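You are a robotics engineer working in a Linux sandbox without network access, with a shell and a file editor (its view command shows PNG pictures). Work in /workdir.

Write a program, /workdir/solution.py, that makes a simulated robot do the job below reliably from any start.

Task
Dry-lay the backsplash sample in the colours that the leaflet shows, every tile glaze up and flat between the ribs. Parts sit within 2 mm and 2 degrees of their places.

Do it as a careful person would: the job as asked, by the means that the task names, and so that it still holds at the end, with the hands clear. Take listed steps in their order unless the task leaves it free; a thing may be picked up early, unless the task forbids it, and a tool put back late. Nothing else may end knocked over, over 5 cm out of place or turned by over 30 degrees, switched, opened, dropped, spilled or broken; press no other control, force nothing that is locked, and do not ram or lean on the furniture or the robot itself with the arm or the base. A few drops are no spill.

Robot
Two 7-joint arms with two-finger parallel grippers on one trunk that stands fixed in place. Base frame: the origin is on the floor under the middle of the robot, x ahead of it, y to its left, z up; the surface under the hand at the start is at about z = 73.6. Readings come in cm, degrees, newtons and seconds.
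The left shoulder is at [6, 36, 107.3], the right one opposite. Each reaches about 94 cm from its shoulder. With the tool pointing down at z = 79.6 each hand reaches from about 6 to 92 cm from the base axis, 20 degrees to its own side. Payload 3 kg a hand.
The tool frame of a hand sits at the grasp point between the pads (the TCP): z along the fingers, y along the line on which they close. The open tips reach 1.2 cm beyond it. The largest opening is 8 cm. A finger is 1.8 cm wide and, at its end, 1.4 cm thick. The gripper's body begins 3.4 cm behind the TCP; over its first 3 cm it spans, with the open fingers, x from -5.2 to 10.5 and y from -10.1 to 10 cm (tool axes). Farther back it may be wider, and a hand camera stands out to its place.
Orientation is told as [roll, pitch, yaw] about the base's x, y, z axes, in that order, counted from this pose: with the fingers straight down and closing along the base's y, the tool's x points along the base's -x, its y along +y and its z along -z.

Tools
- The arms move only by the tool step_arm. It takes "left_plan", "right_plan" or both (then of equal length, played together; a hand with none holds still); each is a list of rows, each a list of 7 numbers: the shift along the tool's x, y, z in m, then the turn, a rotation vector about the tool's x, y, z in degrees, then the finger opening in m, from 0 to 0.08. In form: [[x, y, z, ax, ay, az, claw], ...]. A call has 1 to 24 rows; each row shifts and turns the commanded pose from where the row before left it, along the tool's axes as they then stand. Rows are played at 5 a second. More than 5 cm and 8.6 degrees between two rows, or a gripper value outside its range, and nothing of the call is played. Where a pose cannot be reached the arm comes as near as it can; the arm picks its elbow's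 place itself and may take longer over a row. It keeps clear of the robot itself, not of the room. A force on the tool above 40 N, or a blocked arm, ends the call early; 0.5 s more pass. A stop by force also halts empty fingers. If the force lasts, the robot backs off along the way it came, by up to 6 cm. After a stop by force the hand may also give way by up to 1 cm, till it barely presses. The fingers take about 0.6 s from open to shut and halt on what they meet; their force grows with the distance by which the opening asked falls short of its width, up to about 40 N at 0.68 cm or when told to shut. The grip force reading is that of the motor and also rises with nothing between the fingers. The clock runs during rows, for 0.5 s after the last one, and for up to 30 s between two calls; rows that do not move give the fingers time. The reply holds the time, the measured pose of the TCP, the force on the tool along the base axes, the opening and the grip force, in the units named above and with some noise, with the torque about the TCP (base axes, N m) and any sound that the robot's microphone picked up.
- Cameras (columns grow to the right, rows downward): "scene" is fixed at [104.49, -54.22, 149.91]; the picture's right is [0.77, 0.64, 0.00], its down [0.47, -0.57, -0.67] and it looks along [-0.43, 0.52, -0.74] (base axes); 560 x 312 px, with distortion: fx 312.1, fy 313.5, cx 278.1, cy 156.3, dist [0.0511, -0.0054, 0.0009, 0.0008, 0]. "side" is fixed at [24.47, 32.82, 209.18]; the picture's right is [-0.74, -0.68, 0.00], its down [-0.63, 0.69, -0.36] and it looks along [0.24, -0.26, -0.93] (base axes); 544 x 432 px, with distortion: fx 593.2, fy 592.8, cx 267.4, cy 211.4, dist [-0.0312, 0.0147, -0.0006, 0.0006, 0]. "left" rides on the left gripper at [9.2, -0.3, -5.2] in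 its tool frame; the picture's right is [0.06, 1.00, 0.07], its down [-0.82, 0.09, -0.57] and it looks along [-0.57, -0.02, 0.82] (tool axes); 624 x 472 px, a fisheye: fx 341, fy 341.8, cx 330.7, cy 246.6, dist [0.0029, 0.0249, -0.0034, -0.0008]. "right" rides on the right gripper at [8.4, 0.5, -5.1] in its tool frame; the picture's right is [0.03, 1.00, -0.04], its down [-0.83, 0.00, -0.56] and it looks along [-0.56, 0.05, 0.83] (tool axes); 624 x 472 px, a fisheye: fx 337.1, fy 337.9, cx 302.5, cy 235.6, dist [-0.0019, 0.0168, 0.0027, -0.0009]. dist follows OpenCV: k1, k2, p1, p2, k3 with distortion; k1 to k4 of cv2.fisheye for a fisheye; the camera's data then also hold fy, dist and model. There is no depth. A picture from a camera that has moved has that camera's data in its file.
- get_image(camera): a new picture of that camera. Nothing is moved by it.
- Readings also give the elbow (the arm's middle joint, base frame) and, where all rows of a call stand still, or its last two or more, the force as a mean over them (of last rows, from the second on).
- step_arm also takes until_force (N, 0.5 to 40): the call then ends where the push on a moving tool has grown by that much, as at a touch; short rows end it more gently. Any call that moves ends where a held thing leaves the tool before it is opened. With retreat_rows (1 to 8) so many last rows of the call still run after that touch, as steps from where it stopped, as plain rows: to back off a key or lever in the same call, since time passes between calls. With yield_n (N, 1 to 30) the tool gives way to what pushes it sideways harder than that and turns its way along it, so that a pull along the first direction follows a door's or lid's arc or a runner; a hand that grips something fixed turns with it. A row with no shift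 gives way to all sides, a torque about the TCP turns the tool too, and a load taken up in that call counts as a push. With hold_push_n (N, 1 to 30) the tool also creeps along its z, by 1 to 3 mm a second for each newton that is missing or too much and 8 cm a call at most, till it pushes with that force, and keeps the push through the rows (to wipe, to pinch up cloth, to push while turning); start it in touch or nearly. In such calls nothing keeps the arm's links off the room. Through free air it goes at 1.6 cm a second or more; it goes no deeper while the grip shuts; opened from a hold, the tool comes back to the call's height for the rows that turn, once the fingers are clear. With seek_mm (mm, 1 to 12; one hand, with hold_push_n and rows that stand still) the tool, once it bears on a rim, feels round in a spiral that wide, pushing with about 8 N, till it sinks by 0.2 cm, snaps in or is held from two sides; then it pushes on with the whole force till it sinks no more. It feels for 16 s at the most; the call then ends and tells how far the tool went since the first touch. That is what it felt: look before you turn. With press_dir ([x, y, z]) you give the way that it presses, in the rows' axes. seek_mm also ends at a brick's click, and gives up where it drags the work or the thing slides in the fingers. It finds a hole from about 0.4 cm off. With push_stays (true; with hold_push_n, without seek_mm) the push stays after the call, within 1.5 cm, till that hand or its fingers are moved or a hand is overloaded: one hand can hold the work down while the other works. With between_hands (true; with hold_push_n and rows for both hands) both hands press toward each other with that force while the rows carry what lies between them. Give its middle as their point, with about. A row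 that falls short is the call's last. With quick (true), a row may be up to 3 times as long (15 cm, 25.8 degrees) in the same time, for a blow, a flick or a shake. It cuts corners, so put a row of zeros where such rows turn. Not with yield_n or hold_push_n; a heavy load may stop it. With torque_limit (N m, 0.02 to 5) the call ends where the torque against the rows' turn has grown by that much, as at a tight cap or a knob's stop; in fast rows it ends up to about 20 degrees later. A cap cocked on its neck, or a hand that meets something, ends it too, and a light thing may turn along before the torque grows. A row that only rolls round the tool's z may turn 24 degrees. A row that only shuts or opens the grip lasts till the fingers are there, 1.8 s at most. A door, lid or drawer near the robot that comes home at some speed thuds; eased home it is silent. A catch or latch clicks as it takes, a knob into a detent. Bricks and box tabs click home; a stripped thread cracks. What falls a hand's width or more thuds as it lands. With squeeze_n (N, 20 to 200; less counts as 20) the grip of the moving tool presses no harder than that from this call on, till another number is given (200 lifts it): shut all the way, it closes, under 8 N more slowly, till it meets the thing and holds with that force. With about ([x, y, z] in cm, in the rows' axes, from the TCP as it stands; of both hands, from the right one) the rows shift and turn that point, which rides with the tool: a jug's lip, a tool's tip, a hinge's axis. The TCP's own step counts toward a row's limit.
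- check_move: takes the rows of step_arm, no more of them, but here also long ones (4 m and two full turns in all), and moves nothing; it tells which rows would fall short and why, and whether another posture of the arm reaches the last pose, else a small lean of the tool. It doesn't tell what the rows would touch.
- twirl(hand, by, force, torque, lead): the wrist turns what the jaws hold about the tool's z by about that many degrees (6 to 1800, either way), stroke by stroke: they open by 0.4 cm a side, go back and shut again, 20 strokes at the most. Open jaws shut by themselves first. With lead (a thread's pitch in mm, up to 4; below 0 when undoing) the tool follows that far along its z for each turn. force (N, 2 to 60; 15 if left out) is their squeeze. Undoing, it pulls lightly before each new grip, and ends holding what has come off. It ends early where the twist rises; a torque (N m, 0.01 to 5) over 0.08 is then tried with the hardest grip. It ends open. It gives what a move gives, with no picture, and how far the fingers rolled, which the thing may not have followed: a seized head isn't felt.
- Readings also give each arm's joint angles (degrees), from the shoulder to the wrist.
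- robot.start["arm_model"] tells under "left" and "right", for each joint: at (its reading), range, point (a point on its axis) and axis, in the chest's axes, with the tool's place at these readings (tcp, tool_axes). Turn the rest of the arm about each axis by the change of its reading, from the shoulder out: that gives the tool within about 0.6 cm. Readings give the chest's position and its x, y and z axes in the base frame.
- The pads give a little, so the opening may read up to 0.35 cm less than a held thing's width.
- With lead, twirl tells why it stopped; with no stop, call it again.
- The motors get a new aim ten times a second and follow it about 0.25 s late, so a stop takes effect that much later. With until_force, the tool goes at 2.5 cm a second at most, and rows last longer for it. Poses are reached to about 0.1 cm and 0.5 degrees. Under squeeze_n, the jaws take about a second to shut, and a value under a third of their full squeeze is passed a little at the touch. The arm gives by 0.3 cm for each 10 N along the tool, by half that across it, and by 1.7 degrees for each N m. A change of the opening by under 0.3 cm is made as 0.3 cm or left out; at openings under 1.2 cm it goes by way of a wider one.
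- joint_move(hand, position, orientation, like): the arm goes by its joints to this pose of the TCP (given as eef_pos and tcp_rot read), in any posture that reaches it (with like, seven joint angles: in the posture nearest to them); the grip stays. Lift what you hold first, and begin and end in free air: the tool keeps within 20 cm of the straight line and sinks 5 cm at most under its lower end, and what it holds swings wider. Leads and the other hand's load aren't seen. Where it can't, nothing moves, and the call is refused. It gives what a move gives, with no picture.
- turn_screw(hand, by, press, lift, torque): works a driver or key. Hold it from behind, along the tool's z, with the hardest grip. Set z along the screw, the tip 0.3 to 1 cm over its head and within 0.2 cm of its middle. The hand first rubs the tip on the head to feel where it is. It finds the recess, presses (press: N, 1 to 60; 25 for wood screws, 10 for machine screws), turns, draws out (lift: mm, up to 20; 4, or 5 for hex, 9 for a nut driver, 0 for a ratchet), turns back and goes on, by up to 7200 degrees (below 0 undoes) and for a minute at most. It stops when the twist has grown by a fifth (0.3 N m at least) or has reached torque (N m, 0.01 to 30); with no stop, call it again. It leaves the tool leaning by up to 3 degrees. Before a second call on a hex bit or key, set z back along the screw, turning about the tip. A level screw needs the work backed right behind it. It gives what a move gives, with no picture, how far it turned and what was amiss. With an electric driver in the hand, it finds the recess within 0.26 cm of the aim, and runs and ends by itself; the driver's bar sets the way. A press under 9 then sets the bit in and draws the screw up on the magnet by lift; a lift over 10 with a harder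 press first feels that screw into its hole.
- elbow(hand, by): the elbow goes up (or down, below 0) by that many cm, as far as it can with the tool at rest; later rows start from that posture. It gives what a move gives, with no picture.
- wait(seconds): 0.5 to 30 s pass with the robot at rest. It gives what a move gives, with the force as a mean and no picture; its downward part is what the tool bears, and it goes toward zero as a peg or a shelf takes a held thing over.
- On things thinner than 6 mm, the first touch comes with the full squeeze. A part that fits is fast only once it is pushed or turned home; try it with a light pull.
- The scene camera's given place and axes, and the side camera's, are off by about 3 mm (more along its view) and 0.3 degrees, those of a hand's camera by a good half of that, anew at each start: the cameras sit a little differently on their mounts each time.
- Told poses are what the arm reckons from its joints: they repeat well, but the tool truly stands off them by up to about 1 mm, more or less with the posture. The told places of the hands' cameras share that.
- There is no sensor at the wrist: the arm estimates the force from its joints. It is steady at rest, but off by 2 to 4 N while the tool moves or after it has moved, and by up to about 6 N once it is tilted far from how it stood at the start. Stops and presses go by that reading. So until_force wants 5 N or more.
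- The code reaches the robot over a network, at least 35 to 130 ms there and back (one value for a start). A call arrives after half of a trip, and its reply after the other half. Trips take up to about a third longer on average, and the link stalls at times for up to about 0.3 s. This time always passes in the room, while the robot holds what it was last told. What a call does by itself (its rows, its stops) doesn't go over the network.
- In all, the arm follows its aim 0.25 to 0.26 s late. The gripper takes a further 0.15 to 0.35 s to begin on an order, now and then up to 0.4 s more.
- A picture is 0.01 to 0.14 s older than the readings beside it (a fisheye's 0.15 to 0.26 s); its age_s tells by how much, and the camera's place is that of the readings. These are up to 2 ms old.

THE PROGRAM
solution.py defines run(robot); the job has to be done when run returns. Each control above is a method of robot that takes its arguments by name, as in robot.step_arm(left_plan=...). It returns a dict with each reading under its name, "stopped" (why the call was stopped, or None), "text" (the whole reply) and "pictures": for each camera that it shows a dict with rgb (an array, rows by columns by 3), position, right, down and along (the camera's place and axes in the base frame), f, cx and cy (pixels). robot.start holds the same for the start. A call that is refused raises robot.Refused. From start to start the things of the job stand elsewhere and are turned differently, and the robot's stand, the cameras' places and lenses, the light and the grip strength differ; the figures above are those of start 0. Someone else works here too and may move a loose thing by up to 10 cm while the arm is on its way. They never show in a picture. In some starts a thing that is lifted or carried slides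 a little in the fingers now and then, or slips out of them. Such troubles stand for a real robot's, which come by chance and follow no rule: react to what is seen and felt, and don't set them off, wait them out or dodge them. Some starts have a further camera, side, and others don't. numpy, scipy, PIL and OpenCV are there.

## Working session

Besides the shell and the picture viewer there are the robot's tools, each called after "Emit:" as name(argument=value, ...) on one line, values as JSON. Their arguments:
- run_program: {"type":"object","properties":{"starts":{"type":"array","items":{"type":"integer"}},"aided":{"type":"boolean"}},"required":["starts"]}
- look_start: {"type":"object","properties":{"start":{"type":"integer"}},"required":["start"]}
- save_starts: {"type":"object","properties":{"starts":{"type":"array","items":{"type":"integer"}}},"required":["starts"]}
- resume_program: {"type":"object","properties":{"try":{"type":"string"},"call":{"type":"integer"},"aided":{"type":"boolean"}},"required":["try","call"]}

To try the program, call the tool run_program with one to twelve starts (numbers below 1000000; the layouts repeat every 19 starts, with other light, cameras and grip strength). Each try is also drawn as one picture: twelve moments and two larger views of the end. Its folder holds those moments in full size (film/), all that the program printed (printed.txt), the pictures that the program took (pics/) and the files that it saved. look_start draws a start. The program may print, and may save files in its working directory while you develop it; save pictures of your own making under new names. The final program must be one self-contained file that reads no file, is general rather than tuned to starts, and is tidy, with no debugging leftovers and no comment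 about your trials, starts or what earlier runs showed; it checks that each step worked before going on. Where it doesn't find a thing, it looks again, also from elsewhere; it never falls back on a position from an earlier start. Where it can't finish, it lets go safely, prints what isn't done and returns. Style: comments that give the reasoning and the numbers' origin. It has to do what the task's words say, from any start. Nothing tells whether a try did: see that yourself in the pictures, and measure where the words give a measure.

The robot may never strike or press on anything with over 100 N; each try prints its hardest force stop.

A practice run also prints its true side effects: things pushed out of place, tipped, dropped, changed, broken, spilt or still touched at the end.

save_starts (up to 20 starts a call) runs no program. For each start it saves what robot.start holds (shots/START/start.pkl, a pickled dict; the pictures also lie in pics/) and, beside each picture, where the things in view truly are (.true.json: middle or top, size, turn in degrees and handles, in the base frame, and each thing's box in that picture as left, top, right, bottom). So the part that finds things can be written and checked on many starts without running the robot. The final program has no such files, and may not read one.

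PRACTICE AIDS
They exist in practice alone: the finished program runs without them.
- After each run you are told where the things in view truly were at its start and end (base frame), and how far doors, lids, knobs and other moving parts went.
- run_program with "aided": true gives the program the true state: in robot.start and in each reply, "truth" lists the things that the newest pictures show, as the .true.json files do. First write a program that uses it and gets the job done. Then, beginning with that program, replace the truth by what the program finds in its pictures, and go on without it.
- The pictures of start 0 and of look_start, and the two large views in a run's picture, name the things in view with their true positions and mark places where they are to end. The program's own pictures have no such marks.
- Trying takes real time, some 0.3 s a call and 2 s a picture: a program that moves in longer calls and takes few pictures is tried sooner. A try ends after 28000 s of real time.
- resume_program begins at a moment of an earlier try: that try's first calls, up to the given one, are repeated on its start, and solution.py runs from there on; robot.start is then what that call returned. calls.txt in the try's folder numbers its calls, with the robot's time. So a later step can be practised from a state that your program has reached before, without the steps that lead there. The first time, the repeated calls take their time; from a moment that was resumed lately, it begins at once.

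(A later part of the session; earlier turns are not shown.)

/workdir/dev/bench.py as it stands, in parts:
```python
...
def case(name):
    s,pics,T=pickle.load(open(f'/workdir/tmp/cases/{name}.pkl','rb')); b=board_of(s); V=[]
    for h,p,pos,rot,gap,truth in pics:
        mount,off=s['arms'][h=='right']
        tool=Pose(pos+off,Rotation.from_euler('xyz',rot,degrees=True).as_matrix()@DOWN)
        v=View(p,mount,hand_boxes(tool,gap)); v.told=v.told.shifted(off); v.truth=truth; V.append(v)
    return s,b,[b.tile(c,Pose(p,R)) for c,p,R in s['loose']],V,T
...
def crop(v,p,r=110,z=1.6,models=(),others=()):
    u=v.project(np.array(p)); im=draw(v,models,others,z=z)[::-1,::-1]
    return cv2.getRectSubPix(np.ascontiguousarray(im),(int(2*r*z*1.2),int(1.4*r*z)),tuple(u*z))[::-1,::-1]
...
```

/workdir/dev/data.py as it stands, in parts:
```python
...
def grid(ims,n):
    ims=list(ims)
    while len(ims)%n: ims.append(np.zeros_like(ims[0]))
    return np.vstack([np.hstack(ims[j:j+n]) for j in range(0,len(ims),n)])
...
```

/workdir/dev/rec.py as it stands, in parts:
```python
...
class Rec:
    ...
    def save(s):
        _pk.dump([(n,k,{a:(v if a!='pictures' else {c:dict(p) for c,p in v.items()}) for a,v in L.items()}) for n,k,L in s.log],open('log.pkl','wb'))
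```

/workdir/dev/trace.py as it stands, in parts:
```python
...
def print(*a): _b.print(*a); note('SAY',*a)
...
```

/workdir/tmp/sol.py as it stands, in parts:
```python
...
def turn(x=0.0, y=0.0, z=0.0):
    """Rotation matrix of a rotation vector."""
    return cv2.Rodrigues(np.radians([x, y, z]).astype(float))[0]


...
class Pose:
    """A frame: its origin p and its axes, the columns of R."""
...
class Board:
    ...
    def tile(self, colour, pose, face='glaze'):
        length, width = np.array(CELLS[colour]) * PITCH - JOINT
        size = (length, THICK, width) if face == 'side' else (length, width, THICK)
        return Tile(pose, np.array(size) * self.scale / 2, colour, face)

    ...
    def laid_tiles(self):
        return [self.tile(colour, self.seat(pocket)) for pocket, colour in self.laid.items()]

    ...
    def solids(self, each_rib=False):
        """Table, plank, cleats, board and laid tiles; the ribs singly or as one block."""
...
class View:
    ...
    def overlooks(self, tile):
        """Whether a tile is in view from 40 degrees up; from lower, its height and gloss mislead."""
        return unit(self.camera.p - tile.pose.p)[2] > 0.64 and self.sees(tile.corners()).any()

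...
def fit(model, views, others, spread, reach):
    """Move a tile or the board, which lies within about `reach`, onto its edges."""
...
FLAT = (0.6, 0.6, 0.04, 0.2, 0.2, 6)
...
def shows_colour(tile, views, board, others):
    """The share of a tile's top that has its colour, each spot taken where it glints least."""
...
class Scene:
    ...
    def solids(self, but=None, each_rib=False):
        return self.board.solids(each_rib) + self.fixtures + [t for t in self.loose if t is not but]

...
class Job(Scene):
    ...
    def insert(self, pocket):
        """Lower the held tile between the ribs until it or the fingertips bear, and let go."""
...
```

```bash
cd /workdir; cat src/g_job.py
```

```text
# ------------------------------------------------------------------ the job
TABLE = 73.6                   # the table's rough height, from the data sheet
PRESS = 0.25                   # aiming this far past a touch presses with about 6 N
SEATED = 0.15                  # a touch errs by 0.05 cm; a rib lifts a tile's middle by 0.25 cm
MOST_SETBACKS = 40             # after so many, more trying would only do harm


class Job(Scene):
    def __init__(self, robot):
        super().__init__([Arm(robot, 'left'), Arm(robot, 'right')])
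        self.colours = {}      # by pocket, from the leaflet
        self.held = None       # the Grip on the tile that is in a hand
        self.setbacks = 0

    # ---- getting about
    def over_board(self, x, y, z, yaw=0, pitch=0):
        return self.board.pose @ Pose([x, y, z], turn(z=yaw) @ turn(y=pitch) @ DOWN)

    def cruising_height(self, *tools):
        """The height of the TCP at which hand and tile pass over everything on the table.

        A tile is carried low, so that it lands flat and whole if it slips,
        but with room for its ends to dip by 10 degrees.
        """
        points, clearance = hand_points(OPEN, 0), 2.0
        if self.held:
            tile = self.held.tile.moved(self.held.hold.inverse())
            points, clearance = np.vstack([points, tile.corners()]), 0.3 + 0.17 * tile.half[0]
        top = max([self.board.pose.p[2] + THICK] + [tile.corners()[:, 2].max() for tile in self.loose])
        return top + clearance - min((points @ tool.R[2]).min() for tool in tools)

    def checked(self, stopped):
        if self.held and abs(self.held.arm.gap - 2 * self.held.tile.half[1]) > 0.5:
            self.held = None
            raise Setback('the tile slipped out of the fingers')
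        if stopped:
            raise Setback('the hand met something on its way')

    def lift(self, arm, height):
        if arm.aim.p[2] < height - 0.1:
            stopped = arm.move(arm.aim.at_height(height), step=1 if self.held else 3, rest=0)
            self.checked(stopped)

    def cross(self, arm, goal, opening=None):
        """Up, across and down.

        The hand crosses and turns well inside the board's far edge: there it is
        clear of the leaflet, and a tile that slips has no edge to tumble over.
        """
        low = self.cruising_height(arm.aim, goal)
        self.lift(arm, low)
        start, end = arm.aim, goal.at_height(max(low, goal.p[2]))
        start_back, end_back = (
            pose.shifted(-max(self.board.pose.local(pose.p)[0] - 7, 0) * self.board.pose.R[:, 0])
            for pose in (start, end))
        stopped = arm.move(start_back, end_back, end, step=2 if self.held else 4, opening=opening)
        self.checked(stopped)
        if goal.p[2] < low - 0.1:
            self.checked(arm.move(goal, until_force=GUARD))

    def park(self, arm):
        """Draw a hand back beside its own shoulder, out of the other's way."""
        place = Pose([42, 46 * arm.side, TABLE + 26], DOWN)
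        if np.linalg.norm(arm.aim.p - place.p) > 2:
            self.lift(arm, self.cruising_height(arm.aim) + 6)
            self.cross(arm, place, OPEN)
            arm.unwind()

    def travel(self, arm, goal, opening=None):
        for other in self.arms:
            if other is not arm or (arm.wound_up and not self.held):
                self.park(other)
        self.cross(arm, goal, opening)

    def look_from(self, arm, pose):
        self.travel(arm, arm.nearest(pose), OPEN)
        return arm.look()

    def touch(self, arm, tool, within):
        """Feel with shut fingers where they should touch.  Returns how much higher they did."""
        self.travel(arm, tool.shifted(within * UP), opening=0)
        arm.correct(tool.shifted(within * UP))
        if not arm.feel(tool.shifted(-within * UP)):
            raise Setback('the fingertips found nothing to touch')
        return arm.pose.p[2] - tool.p[2]

    # ---- finding out how things are
    def find_board(self):
        """Sight the board from high up until two sightings cross."""
        sightings = []
        for (x, y), arm in itertools.product(((56, 19), (42, 24), (56, 42), (68, 24)), self.arms):
            arm.move(arm.aim.at_height(TABLE + 30), Pose([x, y * arm.side, TABLE + 30], DOWN), opening=OPEN)
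            view = arm.look()
            board = sight_board(view, TABLE + BASE[2] + SLAB[2])
            if board:
                sightings.append((view.camera.p, board))
            if len(sightings) > 1:
                board, spread = min((board_at(sightings[-2:], TABLE + z) for z in np.arange(-3, 8, 0.1)),
                                    key=lambda crossing: crossing[1])
                if spread < 0.8:
                    return board
        raise Setback('the backer board is not in sight')

    def measure_board(self, arm):
        """Feel the board's height in an oblong pocket, then see it from five sides."""
        pocket = min((p for p in POCKETS if p[2:] == (2, 1, 90)),
                     key=lambda p: np.linalg.norm(self.board.seat(p).p - arm.shoulder))
        floor = self.board.seat(pocket).at_height(self.board.pose.p[2] + TIP)
        rise = self.touch(arm, Pose(floor.p, self.board.pose.R @ DOWN), 2.0)
        views = [self.look_from(arm, self.over_board(x, y * arm.side, z + rise, -yaw * arm.side))
                 for x, y, z, yaw in ((0, 3, 5, 0), (-2, 6, 5, 90), (-2, 3, 9, 170), (0, 0, 11, 90), (0, 3, 13, 0))]
        board, support = calibrate(self.board.moved(self.board.pose.shifted(rise * UP)), views)
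        if support < 0.7:
            raise Setback('the ribs do not match the pattern')
        return board

    def read_leaflet(self):
        """Read the colours, until two views agree on them."""
        arm = min(self.arms, key=lambda arm: np.linalg.norm(self.board.pose.p - arm.shoulder))
        for x, y, z in ((11, 0, 26), (5, -6, 24), (5, 8, 28)):
            views = [self.look_from(arm, self.over_board(x, y + apart, z, pitch=-33)) for apart in (4, -7)]
            sheet = leaflet_plane(views, self.board)
            one, other = (read_panel(view, sheet) for view in views)
            if one and other and one[0] == other[0]:
                self.colours, self.fixtures = other[0], [other[1]]
                return
        raise Setback('the leaflet cannot be read')

    def prepare(self):
        left, right = self.arms
        self.board = self.find_board()
        self.board = self.measure_board(left)
        right.rebase(self.board.pose.p - self.measure_board(right).pose.p)
        self.read_leaflet()
        self.survey()

    def follow_board(self, views, guesses=()):
        """Keep track of the board, which has play in its cleats on a plank that lies loose.

        It is sought close by first, then farther off and at the guessed poses.
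        The right pose has a support over 0.8; a pitch off, 0.7 still fits.
        """
        board, fits = self.board, []
        for pose, reach in [(board.pose, 0.25)] + [(pose, 0.8) for pose in (board.pose, *guesses)]:
            guess = board.moved(pose.at_height(board.pose.p[2]))
            spread = (reach / 2, reach / 2, 0.05, 0.05, 0.05, 1.5 * reach)
            fits.append(fit(guess, views, guess.laid_tiles() + self.loose, spread, reach))
            if fits[-1].support > 0.77 and fits[-1].count > 100 * reach:
                pose = fits[-1].model.pose
                self.board = board.moved(Pose(pose.p, turn(z=pose.yaw)).at_height(board.pose.p[2]))
                return fits[-1]
        return fits[0]

    def survey(self, near=None):
        """Look round, first `near` a point, until every tile that is still needed is found."""
        spots = [(x, y * side) for ring in (((-3, 27), (5, 11)), ((-11, 7), (8, 33), (-22, 10)), ((-16, 31), (0, 44)))
                 for side in (1, -1) for x, y in ring]
        if near is not None:   # the camera looks at the table about 6 cm ahead of the TCP
            x, y, _ = self.board.pose.local(near)
            spots = [(min(x - 2, 10), y + 5), (min(x - 9, 4), y - 5)] + \
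                sorted(spots, key=lambda spot: np.hypot(spot[0] + 6 - x, spot[1] - y))
        views, before = [], self.loose
        for x, y in spots:
            pose = self.over_board(x, y, 15 if near is not None and len(views) < 2 else 23)
            views.append(self.look_from(self.handiest(pose), pose))
            if len(views) % 2:
                continue
            if self.follow_board(views).support < 0.55:
                sighted = (sight_board(view, self.board.pose.p[2]) for view in views[-2:])
                self.follow_board(views, [board.pose for board in sighted if board])
            # At first a tile that shows only in part is taken to lie under a fallen
            # one, and only a clear find counts: stray edges can give a support of 0.75.
            early = len(views) <= 4
            self.loose = [tile for tile in before
                          if not any(view.overlooks(tile) and view.sees(tile.corners()).all() for view in views)
                          or shows_colour(tile, views, self.board, self.solids(but=tile)) > (0.25 if early else 0.85)]
            self.loose += find_tiles(views, self.board, self.missing(), self.loose, 0.8 if early else 0.6)
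            if len(views) > 2:
                self.loose += find_tiles(views, self.board, self.missing(), self.loose, CLEAR, tumbled=True)
            if not self.missing():
                return

    def missing(self):
        """How many tiles of each colour are still needed and not found."""
        needed = Counter(colour for pocket, colour in self.colours.items() if pocket not in self.board.laid)
        return needed - Counter(tile.colour for tile in self.loose)

    def handiest(self, pose):
        """The arm that reaches a pose and has the shorter way to it."""
        return min(self.arms, key=lambda arm: (max(3 - arm.slack(pose), 0), np.linalg.norm(arm.aim.p - pose.p)))

    def confirm(self, arm, tile, tool):
        """Measure a tile and its neighbours closely, from over the pose `tool`."""
        views = [self.look_from(arm, tool.shifted(5 * UP))]
        found = locate(tile, views, self.solids(but=tile, each_rib=True))
        if found.support < 0.8:                # a glint or a shadow: look from farther back too
            views.append(self.look_from(arm, (tool @ Pose([4, 2, 0])).shifted(7 * UP)))
            found = locate(tile, views, self.solids(but=tile, each_rib=True))
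        if found.support < 0.6:
            self.lose(tile, 'is not where it was')
        tile.pose = found.model.pose
        for other in self.loose:
            if other is not tile and other.distance(tile.pose.p) < tile.half[1] + 2.5:
                found = fit(other, views, self.solids(but=other), FLAT, 0.3)
                if found.support > 0.7:
                    other.pose = found.model.pose

    def lose(self, tile, why):
        """Forget where a tile is, so that it is looked for afresh."""
        self.loose.remove(tile)
        raise Setback(f'the {tile.colour} tile {why}')

    # ---- handling a tile
    def slide(self, arm, tile, tool, shift):
        """Press on a tile and draw it along: the pads grip better than the clay does."""
        start = tile.pose.p
        self.confirm(arm, tile, tool)
        off = tile.pose.p - start
            return
        if abs(self.touch(arm, tool.shifted(off), 0.8)) > 0.4:
            self.lose(tile, 'is not under the fingertips')
        pressed = arm.aim.shifted(-PRESS * UP)
        if arm.move(pressed, pressed.shifted(shift), step=0.3, until_force=2 * GUARD):
            self.lose(tile, 'does not slide')
        tile.pose = tile.pose.shifted(shift)

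    def pick(self, grip):
        """Grip a tile.  Returns False if the close look calls for another plan."""
        arm, tile, width = grip.arm, grip.tile, 2 * grip.tile.half[1]
        self.confirm(arm, tile, tile.pose @ grip.hold)
        tool = tile.pose @ grip.hold
        if arm.slack(tool) < SLACK / 2 or not self.clear(tool, width + PLAY / 2, self.solids(but=tile)):
            return False
        above = tool @ Pose(-1.2 * UP)
        self.travel(arm, above, width + PLAY)
        arm.correct(above)
        if arm.move(tool, until_force=TOUCH) or tool.local(arm.pose.p)[2] < -0.13:
            self.margin += 0.15
            self.lose(tile, 'leaves the fingers no room')
        arm.set_fingers(0)
        # Shutting has centred the tile and turned it square; its height is unchanged.
        centred = (arm.pose @ grip.hold.inverse()).at_height(tile.pose.p[2])
        found = fit(tile.moved(centred), [arm.look()], self.solids(but=tile), GRIPPED, 0.4)
        if abs(arm.gap - width) > 0.4 or found.support < 0.6:
            arm.set_fingers(width + PLAY)
            self.lose(tile, 'is not between the fingers')
        self.loose.remove(tile)
        self.held = Grip(arm, tile, found.model.pose.inverse() @ arm.pose)
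        return True

    def release(self):
        grip, self.held = self.held, None
        grip.arm.set_fingers(2 * grip.tile.half[1] + 2 * PLAY)

    def set_down(self, place):
        arm, tile, tool = self.held.arm, self.held.tile, place @ self.held.hold
        self.travel(arm, tool.shifted(1.6 * UP))       # a tile that has slid hangs up to 1.3 cm lower
        touched = arm.feel(tool.shifted(-0.7 * UP))
        self.checked(None)
        if not touched:
            raise Setback('there is nothing to set the tile down on')
        self.release()
        if tile.face == 'side' and place.tilt > 20:
            # The tipped tile leans on the lower finger, which lets it down by drawing away.
            arm.move(arm.aim.shifted(2.5 * unit(place.R[:, 2] * [1, 1, 0])), step=0.3, until_force=GUARD)
            self.survey(place.p)
        else:
            self.loose.append(tile.moved(place))

    def hand_over(self):
        """Turn over a tile that is held by its back: the other hand takes it by its glaze."""
        giver, tile, width = self.held.arm, self.held.tile, 2 * self.held.tile.half[1]
        taker, = (arm for arm in self.arms if arm is not giver)
        # Both hands lie level and point at each other, midway between the shoulders and the board.
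        giving, taking = (Pose([45, 0, 0], turn(x=-90 * arm.side) @ turn(z=-90 * arm.side) @ DOWN)
                          for arm in (giver, taker))
        tool = min((giving @ Pose(R=DOWN) @ turned @ self.held.hold for turned in turns_of(tile)), key=giver.strain)
        self.travel(giver, tool.at_height(self.cruising_height(tool, taking)))
        # The taker grips a finger's width and 0.5 cm farther along, and deep enough for both arms' error.
        now = giver.pose @ self.held.hold.inverse() @ Pose(R=DOWN)
        along = now.local(giver.pose.place(TIP * UP))[0]
        tool = Pose(now.place([along - np.copysign(FINGER_WIDTH + 0.5, along), 0, 0]), taking.R) @ Pose(-TIP * UP)
        self.cross(taker, tool @ Pose(-6 * UP), width + 1.5)
        self.checked(taker.move(tool, step=1, until_force=GUARD))
        taker.correct(tool)
        taker.set_fingers(0)
        if abs(taker.gap - width) > 0.4:
            taker.move(tool @ Pose(-6 * UP), opening=OPEN)
            raise Setback('the other hand did not get hold of the tile')
        self.release()
        self.held = Grip(taker, self.board.tile(tile.colour, tile.pose), now.inverse() @ tool)
        giver.move(giver.aim @ Pose(-6 * UP), step=1)

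    def put_aside(self, pocket):
        """Put the held tile glaze up where it can be gripped for its pocket."""
        if self.held.tile.face == 'back':
            self.hand_over()
        place = self.free_place(self.held, pocket)
        if not place:
            raise Setback('there is no free place for the tile')
        self.set_down(place)

    def aim_at(self, pocket):
        """Measure the board and the hold from beside the pocket, which the tile would hide.

        The second and third looks are from over the pocket's far end, whose
        rib would else be behind the fingers.
        """
        grip, views = self.held, []
        arm, tile = grip.arm, grip.tile
        tool = self.laying_pose(arm, pocket, tile, grip.hold)
        aside = np.copysign(tile.half[1] + 1.6, tool.local(self.board.pose.p)[1])
        x, y = np.array(pocket[:2]) * PITCH
        lever = np.array([[1, 0, 0, 0, 0, -np.radians(y)], [0, 1, 0, 0, 0, np.radians(x)]])
        for shift in ((2, aside), (-tile.half[0] - 1, -aside), (-tile.half[0] - 1, aside)):
            pose = (tool @ Pose([*shift, 0])).at_height(self.cruising_height(tool))
            self.travel(arm, pose if arm.slack(pose) > SLACK else arm.nearest(pose))
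            views.append(arm.look())
            held = fit(tile.moved(arm.pose @ grip.hold.inverse()), views[-1:], (), HELD, 0.25)
            if held.support < 0.6:
                raise Setback('the tile has slid in the fingers')
            grip.hold = held.model.pose.inverse() @ arm.pose
            views[-1].hand.append(held.model)
            found = self.follow_board(views)
            # A tile has 0.08 cm of room on each side; the pocket is to be known to a quarter of that.
            if found.support > 0.77 and np.diag(lever @ found.covariance @ lever.T).max() < 0.02 ** 2:
                break
        if found.support < 0.55:
            raise Setback('the board is not where it was')
        return self.laying_pose(arm, pocket, tile, grip.hold)

    def insert(self, pocket):
        """Lower the held tile between the ribs until it or the fingertips bear, and let go."""
        arm = self.held.arm
        for _ in range(2):
            tool = self.aim_at(pocket)
            self.travel(arm, tool.shifted((THICK + 0.3) * UP))
            arm.correct(tool.shifted((THICK + 0.3) * UP))
            over_ribs = tool.shifted((RIB_HEIGHT + 0.2) * UP)
            if not arm.feel(over_ribs):
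                arm.correct(over_ribs)
                arm.feel(tool.shifted(-0.4 * UP))
            self.checked(None)
            if arm.pose.p[2] < over_ribs.p[2]:
                return self.release()
        raise Setback('the tile does not go down between its neighbours')

    def settle(self, arm, pocket):
        """Feel whether a tile lies flat in this pocket, and nudge it home if it rides on a rib."""
        tile = self.board.tile(self.colours[pocket], self.board.seat(pocket))
        tool = self.laying_pose(arm, pocket, tile, Pose((tile.half[2] + TIP) * UP, DOWN))
        rise = self.touch(arm, tool, THICK + 0.3)
        for past in (0.0, 0.1, 0.2):
            if rise > SEATED * 2 / 3:
                self.nudge(arm, tile, tool, past)
                rise = self.touch(arm, tool, THICK + 0.3)
        if abs(rise) < SEATED:
            self.board.laid[pocket] = tile.colour
        return pocket in self.board.laid

    def nudge(self, arm, tile, tool, past):
        """Push in from all round with the shut fingers, `past` where the tile's edges belong.

        The fingertips go 0.2 cm over the laid tiles.  So they never bear on
        anything, meet only an edge that a rib has raised, and lose it as it drops.
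        """
        x, y, _ = tile.half + [FINGER_WIDTH / 2, FINGER_THICK, 0] - past
        corner = tile.half[0] - 1
        pushes = [((end * corner, side * y), (0, side)) for side in (1, -1) for end in (side, -side)]
        for edge, outward in pushes + [((end * x, 0), (end, 0)) for end in (1, -1)]:
            goal = (tool @ Pose([*edge, 0])).shifted(0.2 * UP)
            start = goal @ Pose([*outward, 0])
            if arm.slack(start) > 0.2 and self.clear(start, 0, self.fixtures):
                self.checked(arm.move(arm.aim.at_height(start.p[2] + 1.5), start.shifted(1.5 * UP), step=2))
                arm.move(start, goal, step=0.2, until_force=GUARD)

    # ---- the order of work
    def advance(self, pocket):
        """Do the next thing toward filling a pocket."""
        colour, seat = self.colours[pocket], self.board.seat(pocket)
        space = self.board.tile(colour, seat)
        tiles = [tile for tile in self.loose if tile.colour == colour]
        upright = [tile for tile in tiles if tile.face == 'glaze']
        for tile in upright:   # one that has all but fallen into place needs no new grip
            if space.distance(tile.corners()).max() < 0.8 and self.settle(self.layers(pocket)[0], pocket):
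                return self.loose.remove(tile)
        floor = seat.place(lattice(-space.half[:2], space.half[:2], 0.3))
        in_way = [tile for tile in self.loose if heights([tile], floor).any()]
        # A fallen tile goes first, as it may cover others; one that has tumbled goes last.
        for choice in [in_way] if in_way else [list(filter(self.fallen, upright)), upright, tiles]:
            kind, how = self.plan(choice, pocket, may_lay=all(tile in upright for tile in choice))
            if kind == 'slide':
                self.slide(*how)
            elif kind == 'fetch' and self.pick(how[0]):
                self.put_aside(pocket)
            elif kind == 'lay' and self.pick(how[0]):
                self.insert(pocket)
                if not self.settle(how[0].arm, pocket):
                    raise Setback(f'the {colour} tile does not lie flat in its pocket')
            if kind:
                return
        self.loose = [tile for tile in self.loose if tile not in (in_way or tiles)]
        raise Setback(f'no {colour} tile can be got at')

    def free_hand(self, pocket):
        """Put a held tile on the table, or else back, or else let it go where it is."""
        for put in (lambda: self.put_aside(pocket), lambda: self.set_down(self.held.tile.pose)):
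            if self.held:
                try:
                    put()
                except Setback as setback:
                    print(f'Setting a tile down: {setback}.')
        if self.held:
            self.held.arm.feel(self.held.arm.aim.at_height(self.board.pose.p[2]))
            self.release()

    def fill(self, pocket):
        """Work at a pocket until its tile is laid or the patience for it is used up."""
        self.margin, trouble = 0.1, None
        limit = min(self.setbacks + 8, MOST_SETBACKS)
        for _ in range(20):
            if pocket in self.board.laid or self.setbacks >= limit:
                return
            try:
                if trouble is not None:
                    self.survey(trouble)
                    trouble = None
                    if all(tile.colour != self.colours[pocket] for tile in self.loose):
                        return
                self.advance(pocket)
            except Setback as setback:
                print(f'{describe(pocket, self.colours)}: {setback}.')
                trouble = min(self.arms, key=lambda arm: arm.pose.p[2]).pose.p
                self.free_hand(pocket)
                self.setbacks += 1

    def inspect(self):
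        """Look the laid tiles over once more, and feel for any whose glaze doesn't show."""
        views = [self.look_from(arm, self.over_board(x, y * arm.side, 13))
                 for arm in self.arms for x, y in ((-6, 10), (1, 4))]
        self.follow_board(views)
        for pocket, tile in list(zip(self.board.laid, self.board.laid_tiles())):
            if shows_colour(tile, views, self.board, ()) < 0.8:
                del self.board.laid[pocket]
                if not self.settle(self.layers(pocket)[0], pocket):
                    print(f'{describe(pocket, self.colours)} is no longer in its pocket.')

    def work(self):
        for _ in range(3):
            try:
                if self.colours:
                    self.survey(self.board.pose.p)
                else:
                    self.prepare()
                for pocket in POCKETS:
                    self.fill(pocket)
                self.inspect()
                if len(self.board.laid) == len(POCKETS) or self.setbacks >= MOST_SETBACKS:
                    return
            except Setback as setback:
                print(f'Looking round: {setback}.')


def describe(pocket, colours):
    return f'Tile {POCKETS.index(pocket) + 1} ({colours.get(pocket, "colour unread")})'


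def run(robot):
    job = Job(robot)
    job.work()
    laid = job.board.laid if job.board else {}
    for arm in job.arms if job.board else ():
        try:
            job.park(arm)
        except Setback as setback:
            print(f'The {arm.name} hand is not drawn back: {setback}.')
    undone = [describe(pocket, job.colours) for pocket in POCKETS if pocket not in laid]
    print('Not done: ' + ', '.join(undone) + '.' if undone else 'All tiles are laid and checked.')
```

```bash
cd /workdir; ls dev; ls runs | tail -20; cat dev/bench.py; cat dev/t_bench.py; cat dev/stress.py; cat dev/sum.sh; cat dev/build.sh
```

```text
base.py
bench.py
build.sh
cache.py
cam.py
collect1.py
data.py
ed.py
exp2.py
exp3.py
prof.py
rec.py
run8.py
stress.py
sum.sh
t_bench.py
t_board.py
t_const.py
t_find.py
t_plan.py
t_scores.py
t_tiles.py
t_tint.py
trace.py
010_start0
010_start10
010_start14
010_start17
011_start14
012_start0
013_start0
014_start0
015_start13
015_start16
015_start2
015_start4
016_start15
016_start5
016_start6
016_start7
017_start15
017_start5
017_start6
017_start7
"""Cuts the surveys after a drop out of a dev run, as small test cases."""
import sys; sys.path.insert(0,'/workdir/dev')
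from data import *
def cut(d):
    L=pickle.load(open(f'/workdir/runs/{d}/log.pkl','rb')); ST=pickle.load(open(f'/workdir/runs/{d}/states.pkl','rb')); seen=[]
    crash=min([i for i,(n,k,r) in enumerate(L) if i and 'heard: crash' in r.get('text','')]+[1e9])
    for s,e in zip(ST,ST[1:]):
        if s['tag']!='survey' or not s['more'] or s['call']>crash: continue
        pics=[]; last=None
        for i in range(s['call'],e['call']+1):
            n,k,r=L[i]
            if n!='get_image': last=r
            elif len(pics)<4 and last:
                h=k['camera']; pics.append((h,r['pictures'][h],last[h+'_eef_pos'],last[h+'_tcp_rot'],last[h+'_finger_gap'],r.get('truth')))
        if not pics: continue
        b=board_of(s); known=[(c,p) for c,p,R in s['loose']]+[(t.colour,t.pose.p) for t in b.laid_tiles()]
        T={tuple(np.round(q['centre'])):q for p in pics[:2] for q in p[5] if q['name'].endswith('tile') and not any(c in q['name'] and np.linalg.norm(p_-q['centre'])<.6 for c,p_ in known+seen)}
        if not T: continue
        seen+=[(q['name'].split()[0],np.array(q['centre'])) for q in T.values()]
        pickle.dump((s,pics,list(T.values())),open(f'/workdir/tmp/cases/{d}_{s["call"]:04d}.pkl','wb'))
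def board_of(s): p,R,sc,laid=s['board']; return Board(Pose(p,R),sc,dict(laid))
def case(name):
    s,pics,T=pickle.load(open(f'/workdir/tmp/cases/{name}.pkl','rb')); b=board_of(s); V=[]
    for h,p,pos,rot,gap,truth in pics:
        mount,off=s['arms'][h=='right']
        tool=Pose(pos+off,Rotation.from_euler('xyz',rot,degrees=True).as_matrix()@DOWN)
        v=View(p,mount,hand_boxes(tool,gap)); v.told=v.told.shifted(off); v.truth=truth; V.append(v)
    return s,b,[b.tile(c,Pose(p,R)) for c,p,R in s['loose']],V,T
CASES=lambda:sorted(os.path.basename(f)[:-4] for f in glob.glob('/workdir/tmp/cases/*.pkl'))
def crop(v,p,r=110,z=1.6,models=(),others=()):
    u=v.project(np.array(p)); im=draw(v,models,others,z=z)[::-1,::-1]
    return cv2.getRectSubPix(np.ascontiguousarray(im),(int(2*r*z*1.2),int(1.4*r*z)),tuple(u*z))[::-1,::-1]
if __name__=='__main__':
    os.makedirs('/workdir/tmp/cases',exist_ok=True)
    for d in sys.argv[1:]: cut(d)
import sys,time; sys.path.insert(0,'/workdir/dev')
from bench import *
ok=0; tot=0; sups=[]; t0=time.time(); A=sys.argv[1:]; C=CASES()
if A and A[0] in '01': C=C[int(A.pop(0))::2]
for n in C:
    if A and not any(a in n for a in A): continue
    s,b,loose,VV,T=case(n); sc=Scene([]); sc.board=b; sc.loose=loose
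    need=Counter(c for p,c in s['colours'].items() if p not in b.laid)
    for k in(2,4):
        V=VV[:k]
        kept=[t for t in loose if not any(v.overlooks(t) and v.sees(t.corners()).all() for v in V) or shows_colour(t,V,b,sc.solids(but=t))>.25]
        miss=lambda:need-Counter(t.colour for t in kept+new); new=[]
        new+=find_tiles(V,b,miss(),kept,.8)
        if k>2: new+=find_tiles(V,b,miss(),kept+new,CLEAR,True)
        if not miss(): break
    for t in new:
        if not any(t.colour in q['name'] and np.linalg.norm(t.pose.p-q['centre'])<.9 for v in V for q in v.truth): print(n,'FALSE',t.colour,t.face,b.pose.local(t.pose.p),'t%.0f'%t.pose.tilt)
    for q in T:
        c=[t for t in new if t.colour in q['name'] and np.linalg.norm(t.pose.p-q['centre'])<1.5]; tot+=1
        if not c: print(n,len(V),'MISSED',q['name'],b.pose.local(q['centre']),q['yaw'],q['tilt'],[int(v.sees(np.array([q['centre']]))[0]) for v in V]); continue
        t=c[0]; e=np.linalg.norm(t.pose.p-q['centre']); dt=abs(t.pose.tilt-abs(q['tilt']-{'glaze':0,'side':90,'back':180}[t.face]))
        sup=fit(t,V,b.solids(True)+kept,LEANING,.1).support; sups.append(sup)
        if e>.25 or dt>2.5 or sup<.75 or t.face!='glaze': print(n,len(V),t.colour,t.face,'err %.2f tilt %.0f/%d sup %.2f yaw %.0f/%.0f'%(e,t.pose.tilt,q['tilt'],sup,t.pose.yaw,q['yaw']))
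        ok+=e<=.25 and dt<=2.5
print(ok,'of',tot,'time %.0f'%(time.time()-t0),np.percentile(sups,[0,10,50]))


_ST=dict(rng=None,fresh=False,drops=Counter(),off=set(),pocket=None)
_DROPS,_OFFS=1,0.0
def _seed(s,p):
    _ST['pocket']=p
    if _ST['rng'] is None: _ST['rng']=np.random.default_rng(int(abs(s.board.pose.p.sum())*1e6)%2**31)
_wrap('fill',_seed)
_wrap('pick',None,lambda s,r,g:_ST.update(fresh=r))
_cross=Job.cross
def _cross2(s,arm,goal,opening=None):
    if s.held and s.held.arm is arm and _ST['fresh'] and _ST['drops'][_ST['pocket']]<_DROPS:
        _ST['fresh']=False; _ST['drops'][_ST['pocket']]+=1
        low=s.cruising_height(arm.aim,goal); s.lift(arm,low)
        a,e=arm.aim,goal.at_height(max(low,goal.p[2]))
        ab,eb=(p.shifted(-max(s.board.pose.local(p.p)[0]-7,0)*s.board.pose.R[:,0]) for p in(a,e))
        P=arm.way(a,ab,1)+arm.way(ab,eb,1)+arm.way(eb,e,1)
        k=int(_ST['rng'].uniform(.1,1)*len(P))
        s.checked(arm.move(*P[:k:3],P[k],step=2,rest=0)); s.release(); raise Setback('INJECTED DROP')
    return _cross(s,arm,goal,opening)
Job.cross=_cross2
_aim=Job.aim_at
def aim_at(s,p):
    tool=_aim(s,p); r=_ST['rng']
    if p not in _ST['off']:
        _ST['off'].add(p)
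        if r.random()<_OFFS:
            d=turn(z=r.uniform(0,360))[:,0]*r.uniform(.15,.35); y=r.uniform(-2,2); note('INJECT offset',d*10,'%.1f'%y)
            tool=Pose(tool.p+d,turn(z=y)@tool.R)
    return tool
Job.aim_at=aim_at
_MAXCALLS=1500
#!/bin/bash
for d in /workdir/runs/$1*; do echo "== $(basename $d) $(tail -1 $d/calls.txt) $(grep '^real' $d/detail.txt 2>/dev/null| cut -c1-50)"; 
 [ -f $d/detail.txt ] && { echo "rises: $(grep 'touch settle' $d/detail.txt | awk '{printf "%s ",$4}')"; echo "glaze: $(grep '  glaze' $d/detail.txt | awk '{printf "%s ",$3}')"; grep -n SAY $d/detail.txt | cut -c1-120; } || cat $d/printed.txt; done
#!/bin/bash
cd /workdir
if [ "$1" = final ]; then cat src/[a-z]_*.py > solution.py; else cat src/[a-z]_*.py dev/rec.py dev/trace.py "$@" > solution.py; fi
python -m py_compile solution.py && wc -l solution.py; rm -rf __pycache__
```

```bash
cd /workdir; cat dev/trace.py; cat dev/rec.py; cat dev/ed.py; ls tmp/cases | wc -l; df -h /workdir | tail -1
```

```text
import sys as _s, time as _t
_six=lambda e:' '.join('%.1f'%x for x in np.r_[e.p*10,turn_vector(e.R)])
_fit=fit
def fit(model,views,others,spread,reach):
    r=_fit(model,views,others,spread,reach); who=_s._getframe(1).f_code.co_name
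    if who not in('locate','attempt'): note('  fit',who,getattr(model,'colour','board'),_six(model.pose.inverse()@r.model.pose),'sup %.2f n %d sd'%(r.support,r.count),np.sqrt(np.diag(r.covariance))[[0,1,5]]*[10,10,1])
    return r
_loc=locate
def locate(g,views,solids):
    r=_loc(g,views,solids)
    if _s._getframe(1).f_code.co_name!='find_tiles': note('  locate',g.colour,_six(g.pose.inverse()@r.model.pose),'sup %.2f n %d'%(r.support,r.count),r.model.pose.p,'%.1f'%r.model.pose.yaw)
    return r
def _wrap(name,before=None,after=None):
    f=getattr(Job,name)
    def g(self,*a,**k):
        if before: before(self,*a)
        r=f(self,*a,**k)
        if after: after(self,r,*a)
        return r
    setattr(Job,name,g)
_T=lambda t:'%s %s y%.0f t%.0f'%(t.colour[:3]+('' if t.face=='glaze' else t.face.upper()),t.pose.p,t.pose.yaw,t.pose.tilt)
_wrap('fill',lambda s,p:note('FILL',describe(p,s.colours),p))
_wrap('survey',lambda s,*a:note(' survey',*a),lambda s,r,*a:note(' surveyed',len(s.loose),'; '.join(map(_T,s.loose))))
_wrap('touch',None,lambda s,r,arm,tool,w:note('  touch',_s._getframe(2).f_code.co_name,arm.name,'%.2f'%r))
_wrap('measure_board',None,lambda s,r,arm:note(' board',arm.name,r.pose.p,'%.2f %.4f'%(r.pose.yaw,r.scale),arm.mount))
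_wrap('read_leaflet',None,lambda s,r:note(' leaflet',''.join(c[0] for c in s.colours.values()),s.board.pose.local(s.fixtures[0].corners()[[4,6]]).ravel(),'%.1f'%s.fixtures[0].pose.tilt))
def _pl(s,r,*a):
    k,h=r
    if k=='slide': note(' plan slide',h[0].name,_T(h[1]),'lean %.0f'%h[2].tilt,h[3])
    elif k: note(' plan',k,h[0].arm.name,_T(h[0].tile),'hold',h[0].hold.p,'%.0f'%h[0].hold.tilt,'slack %.1f'%h[0].arm.slack(h[0].tile.pose@h[0].hold))
_wrap('plan',None,_pl)
def _rel(s):
    t=s.held.arm.pose@s.held.hold.inverse(); pk=min(POCKETS,key=lambda p:np.linalg.norm(s.board.seat(p).p-t.p)); note('  release',s.board.seat(pk).local(t.p)*10)
_wrap('release',_rel)
_sg=shows_colour
def shows_colour(t,*a):
    r=_sg(t,*a)
    if _s._getframe(1).f_code.co_name=='inspect': note('  glaze',t.colour,'%.2f'%r)
    return r
_STATES=[]
def _state(s,tag,*more):
    b=s.board; _STATES.append(dict(tag=tag,call=len(s.arms[0].robot.log)-1,board=(b.pose.p,b.pose.R,b.scale,dict(b.laid)),loose=[(t.colour,t.pose.p,t.pose.R) for t in s.loose],colours=dict(s.colours),fixtures=[(f.pose.p,f.pose.R,f.half) for f in s.fixtures],arms=[(a.mount.copy(),a.offset.copy()) for a in s.arms],more=more))
_wrap('survey',lambda s,*a:_state(s,'survey',*a),lambda s,r,*a:_state(s,'surveyed'))
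_wrap('advance',lambda s,p:_state(s,'advance',p))
_wrap('inspect',lambda s:_state(s,'inspect'),lambda s,r:_state(s,'inspected'))
def _truth(s,r,*a):
    T=[]
    for n,k,L in s.arms[0].robot.log[::-1]:
        if n=='get_image':
            T+=[q for q in L.get('truth',[]) if q['name'].endswith('tile') and not any(np.linalg.norm(np.subtract(q['centre'],o['centre']))<.3 for o in T)]
            a=a+(0,)
            if len(a)>2: break
    for q in T:
        c=q['name'].split()[0]; own=[t for t in s.loose+s.board.laid_tiles() if t.colour==c]
        t=min(own,key=lambda t:np.linalg.norm(t.pose.p-q['centre'])) if own else None
        e=np.linalg.norm(t.pose.p-q['centre']) if t else 99
        if e>.35 or q['tilt']>1 or (t in s.loose and t.pose.p[2]>s.board.pose.p[2]-.3): note('TRUTH',c,s.board.pose.local(q['centre']),'yaw %.0f tilt %.0f'%(q['yaw'],q['tilt']),'| err %.2f'%e,'' if e>2 else 'yaw %.0f tilt %.0f'%(t.pose.yaw,t.pose.tilt))
_wrap('survey',None,_truth)
def print(*a): _b.print(*a); note('SAY',*a)
_run=run
def run(robot):
    R=Rec(robot); t=_t.time()
    try: _run(R)
    finally: R.save(); _pk.dump(_STATES,open('states.pkl','wb')); note('real',_t.time()-t,'cpu',_t.process_time())


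import pickle as _pk, builtins as _b, time as _tm
_T0=_tm.time(); _MAXCALLS=1500
_f=open('detail.txt','w')
np.set_printoptions(precision=2,suppress=True,linewidth=200)
def note(*a): _b.print(*a,file=_f,flush=True)
class Rec:
    def __init__(s,r): s.r=r; s.start={'arm_model':{'left': {'point': [[6.0, 36.0, 0.0], [6.0, 36.0, 0.0], [13.31, 34.69, 30.72], [21.01, 32.45, 28.79], [56.59, 22.0, 15.84], [56.59, 22.0, 15.84], [65.01, 19.46, 5.14]], 'range': [[-164.0, 164.0], [-99.0, 99.0], [-164.0, 164.0], [6.0, 174.0], [-164.0, 164.0], [-33.0, 179.0], [-209.0, 119.0]]}, 'right': {'point': [[6.0, -36.0, 0.0], [6.0, -36.0, 0.0], [2.77, -36.03, 31.43], [10.97, -35.62, 32.28], [48.89, -33.76, 22.23], [48.89, -33.76, 22.23], [57.7, -33.35, 11.55]], 'range': [[-164.0, 164.0], [-99.0, 99.0], [-164.0, 164.0], [6.0, 174.0], [-164.0, 164.0], [-33.0, 179.0], [-209.0, 119.0]]}},**r.start}; s.Refused=r.Refused; s.log=[('start',{},r.start)]; s.last=r.start
    def __getattr__(s,n):
        def call(**k):
            if len(s.log)>_MAXCALLS or _tm.time()-_T0>7200 or _tm.process_time()>900: raise RuntimeError('watchdog')
            L=getattr(s.r,n)(**k); s.log.append((n,k,L)); s.last=L
            if n=='step_arm':
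                h='left' if 'left_plan' in k else 'right'
                note('   ',len(s.log)-1,L['time_s'],h[0],len(k[h+'_plan']),{a:b for a,b in k.items() if 'plan' not in a},L[h+'_eef_pos'],L[h+'_tcp_rot'],'F',L[h+'_ft_force'],'g',L[h+'_finger_gap'],(L['stopped'] or '')[:90])
            else: note('   ',len(s.log)-1,n)
            return L
        return call
    def save(s):
        _pk.dump([(n,k,{a:(v if a!='pictures' else {c:dict(p) for c,p in v.items()}) for a,v in L.items()}) for n,k,L in s.log],open('log.pkl','wb'))
def sub(p,a,b,new):
    s=open(p).read(); i=s.index(a); j=s.index(b,i) if b else len(s); open(p,'w').write(s[:i]+new+s[j:])
def rep(p,a,b):
    s=open(p).read(); assert s.count(a)==1,(a,s.count(a)); open(p,'w').write(s.replace(a,b))
A,B,C,D,E,F,G=['/workdir/src/'+n+'.py' for n in 'a_geometry b_things c_vision d_finding e_arm f_planning g_job'.split()]
120
/dev/vda        252G  8.2G   74G  10% /
```

```bash
cd /workdir/dev; export OMP_NUM_THREADS=1; (python t_bench.py 0 > ../tmp/b0.txt 2>&1 &  python t_bench.py 1 > ../tmp/b1.txt 2>&1; wait); cat ../tmp/b0.txt ../tmp/b1.txt; cat data.py
```

```text
009_start1_0140 4 MISSED black border tile [-15.8    6.46  -1.7 ] -88.0 0 [1, 1, 1, 1]
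010_start14_0069 4 black back err 0.07 tilt 0/180 sup 0.92 yaw 91/-89
010_start17_0465 2 blue glaze err 0.15 tilt 3/0 sup 0.98 yaw -13/168
017_start15_0070 4 MISSED black border tile [-12.86  -1.28  -1.72] -91.0 0 [1, 1, 1, 1]
017_start6_0596 2 green glaze err 0.21 tilt 25/22 sup 0.89 yaw 4/-177
017_start6_0840 4 MISSED red border tile [-14.8   -0.87  -1.76] -87.0 180 [1, 1, 1, 1]
55 of 60 time 232 [0.81 0.88 0.96]
009_start1_0162 4 MISSED black border tile [ 6.94 -9.26  1.2 ] -86.0 24 [1, 1, 1, 1]
010_start0_0076 4 black side err 0.06 tilt 0/90 sup 0.99 yaw -94/-94
010_start10_0173 4 MISSED black border tile [ 6.66 -2.88  1.38] -92.0 20 [1, 1, 1, 1]
010_start14_0153 4 MISSED black border tile [-3.98  9.43  0.95] 93.0 3 [1, 1, 1, 1]
010_start14_1360 FALSE black glaze [  8.07 -10.29   1.53] t43
011_start14_0166 4 black back err 0.11 tilt 0/180 sup 0.94 yaw 91/-89
011_start14_0342 2 green glaze err 0.14 tilt 9/12 sup 0.86 yaw 144/-37
017_start5_0104 4 black side err 0.12 tilt 0/90 sup 0.98 yaw -113/-113
017_start5_0230 4 MISSED black border tile [2.16 9.43 0.97] -108.0 180 [1, 1, 1, 1]
017_start6_0151 2 black glaze err 0.40 tilt 10/0 sup 0.97 yaw 92/-86
017_start6_0206 2 black side err 0.07 tilt 0/90 sup 1.00 yaw -88/-88
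54 of 60 time 227 [0.81 0.87 0.97]
import sys,pickle,glob,types,os
import numpy as np, cv2
np.set_printoptions(precision=2,suppress=True,linewidth=200)
src=''.join(open(f).read() for f in sorted(glob.glob('/workdir/src/[a-z]_*.py')))
open('/workdir/tmp/sol.py','w').write(src); sys.path.insert(0,'/workdir/tmp')
import sol as S
from sol import *
def save(n,im): cv2.imwrite('/workdir/tmp/'+n,np.ascontiguousarray(im[...,::-1]) if im.ndim==3 else im)
def load(d):
    L=pickle.load(open(f'/workdir/runs/{d}/log.pkl','rb')); out=[]; M={'left':np.zeros(6),'right':np.zeros(6)}
    for t,r in L:
        if 'time_s' in r: last=r
        if t=='start': continue
        for h,p in r['pictures'].items():
            if h not in M: continue
            tool=Pose(last[h+'_eef_pos'],Rotation.from_euler('xyz',last[h+'_tcp_rot'],degrees=True).as_matrix()@DOWN)
            v=View(p,M[h],hand_boxes(tool,last[h+'_finger_gap'])); v.tag=t; v.h=h; v.tool=tool; v.gap=last[h+'_finger_gap']; v.truth=r['truth']; out.append(v)
    touch=[r for t,r in L if t=='touch']
    return out,M,{h:r[h+'_eef_pos'][2]-TIP for h,r in zip(M,touch)}
def draw(v,models,others=(),z=2):
    im=cv2.resize(v.rgb.astype(np.uint8),None,fx=z,fy=z,interpolation=cv2.INTER_CUBIC)
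    for m in models:
        k=Marks(v,m,others,0.1)
        for p,n,o,s in zip(k.pixels,k.normals,k.offsets,k.strength):
            good=((abs(o)<1.5)&(s>.15)).any(); t=np.array([-n[1],n[0]])*2.5
            cv2.line(im,tuple(np.int32(((p-t+.5)*z-.5)*16)),tuple(np.int32(((p+t+.5)*z-.5)*16)),(0,255,255) if good else (255,0,255),1,cv2.LINE_AA,4)
    return im[::-1,::-1]
def grid(ims,n):
    ims=list(ims)
    while len(ims)%n: ims.append(np.zeros_like(ims[0]))
    return np.vstack([np.hstack(ims[j:j+n]) for j in range(0,len(ims),n)])
def calibrated(d,verbose=False):
    V,M,floor=load(d)
    B=[q for v in V for q in v.truth if 'ribbed' in q['name']][0]
    out={}
    for h in M:
        b0=Board(Pose([B['centre'][0]+.2,B['centre'][1]-.2,floor[h]],turn(z=B['yaw']+91)),B['size'][0]/31.3*1.01,{})
        vs=[v for v in V if v.h==h and v.tag in('cal',)]
        b,sup=calibrate(b0,vs); out[h]=b
        if verbose:
            print(d,h,'sup %.2f'%sup,b.pose.p-[*B['centre'][:2],B['foot_top_z'][1]-.5],'yaw %.2f'%(b.pose.yaw-B['yaw']-90),'tilt %.2f'%b.pose.tilt,'size %.2f'%(b.scale*31.3),B['size'][0],M[h])
            if verbose>1:
              for v in vs:
                f=fit(b,[v],(),[.2,.2,.2,.3,.3,.3],.2); e=b.pose.inverse()@f.model.pose
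                print('    ',e.p*10,turn_vector(e.R),'%.2f'%f.support,f.count)
    return V,out
```

```bash
cd /workdir/dev; cat > v_miss.py <<'E'
import sys; sys.path.insert(0,'/workdir/dev')
from bench import *
ims=[]
for n in sys.argv[1:]:
    s,b,loose,V,T=case(n); q=T[0]
    face={0:'glaze',180:'back',90:'side'}.get(q['tilt'],'glaze')
    t=b.tile(q['name'].split()[0],Pose(q['centre'],turn(z=q['yaw'])),face)
    sol=b.solids(True)+loose
    f=fit(t,V,sol,FLAT,.2)
    print(n,q['name'],q['tilt'],'sup',f.support,f.count,[ '%.2f'%fit(f.model,[v],sol,FLAT,.1).support for v in V],'col',shows_colour(f.model,V,b,b.laid_tiles()+loose),[v.overlooks(t) for v in V])
    ims+=[crop(v,q['centre'],r=90,z=2.2,models=[f.model] if i%2==0 else [],others=sol) for i,v in enumerate(V)]
save('a.png',grid(ims,4))
E
python v_miss.py 009_start1_0140 017_start15_0070 017_start6_0840 017_start5_0230 010_start14_0153
```

```text
009_start1_0140 black border tile 0 sup 0.7777532108590972 157 ['0.82', '0.96', '0.59', '0.94'] col 0.8129580484496223 [np.True_, np.False_, np.True_, np.True_]
017_start15_0070 black border tile 0 sup 0.6412357949212246 147 ['0.86', '0.76', '0.67', '0.65'] col 1.0 [np.True_, np.True_, np.True_, np.True_]
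017_start6_0840 red border tile 180 sup 0.8957386483458882 191 ['0.71', '0.96', '0.97', '0.99'] col 1.0 [np.True_, np.True_, np.True_, np.True_]
017_start5_0230 black border tile 180 sup 0.7897244943894141 156 ['0.83', '0.81', '0.83', '0.82'] col 1.0 [np.True_, np.True_, np.True_, np.True_]
010_start14_0153 black border tile 3 sup 0.7336352040223457 149 ['0.80', '0.72', '0.69', '0.98'] col 1.0 [np.True_, np.True_, np.True_, np.True_]
```

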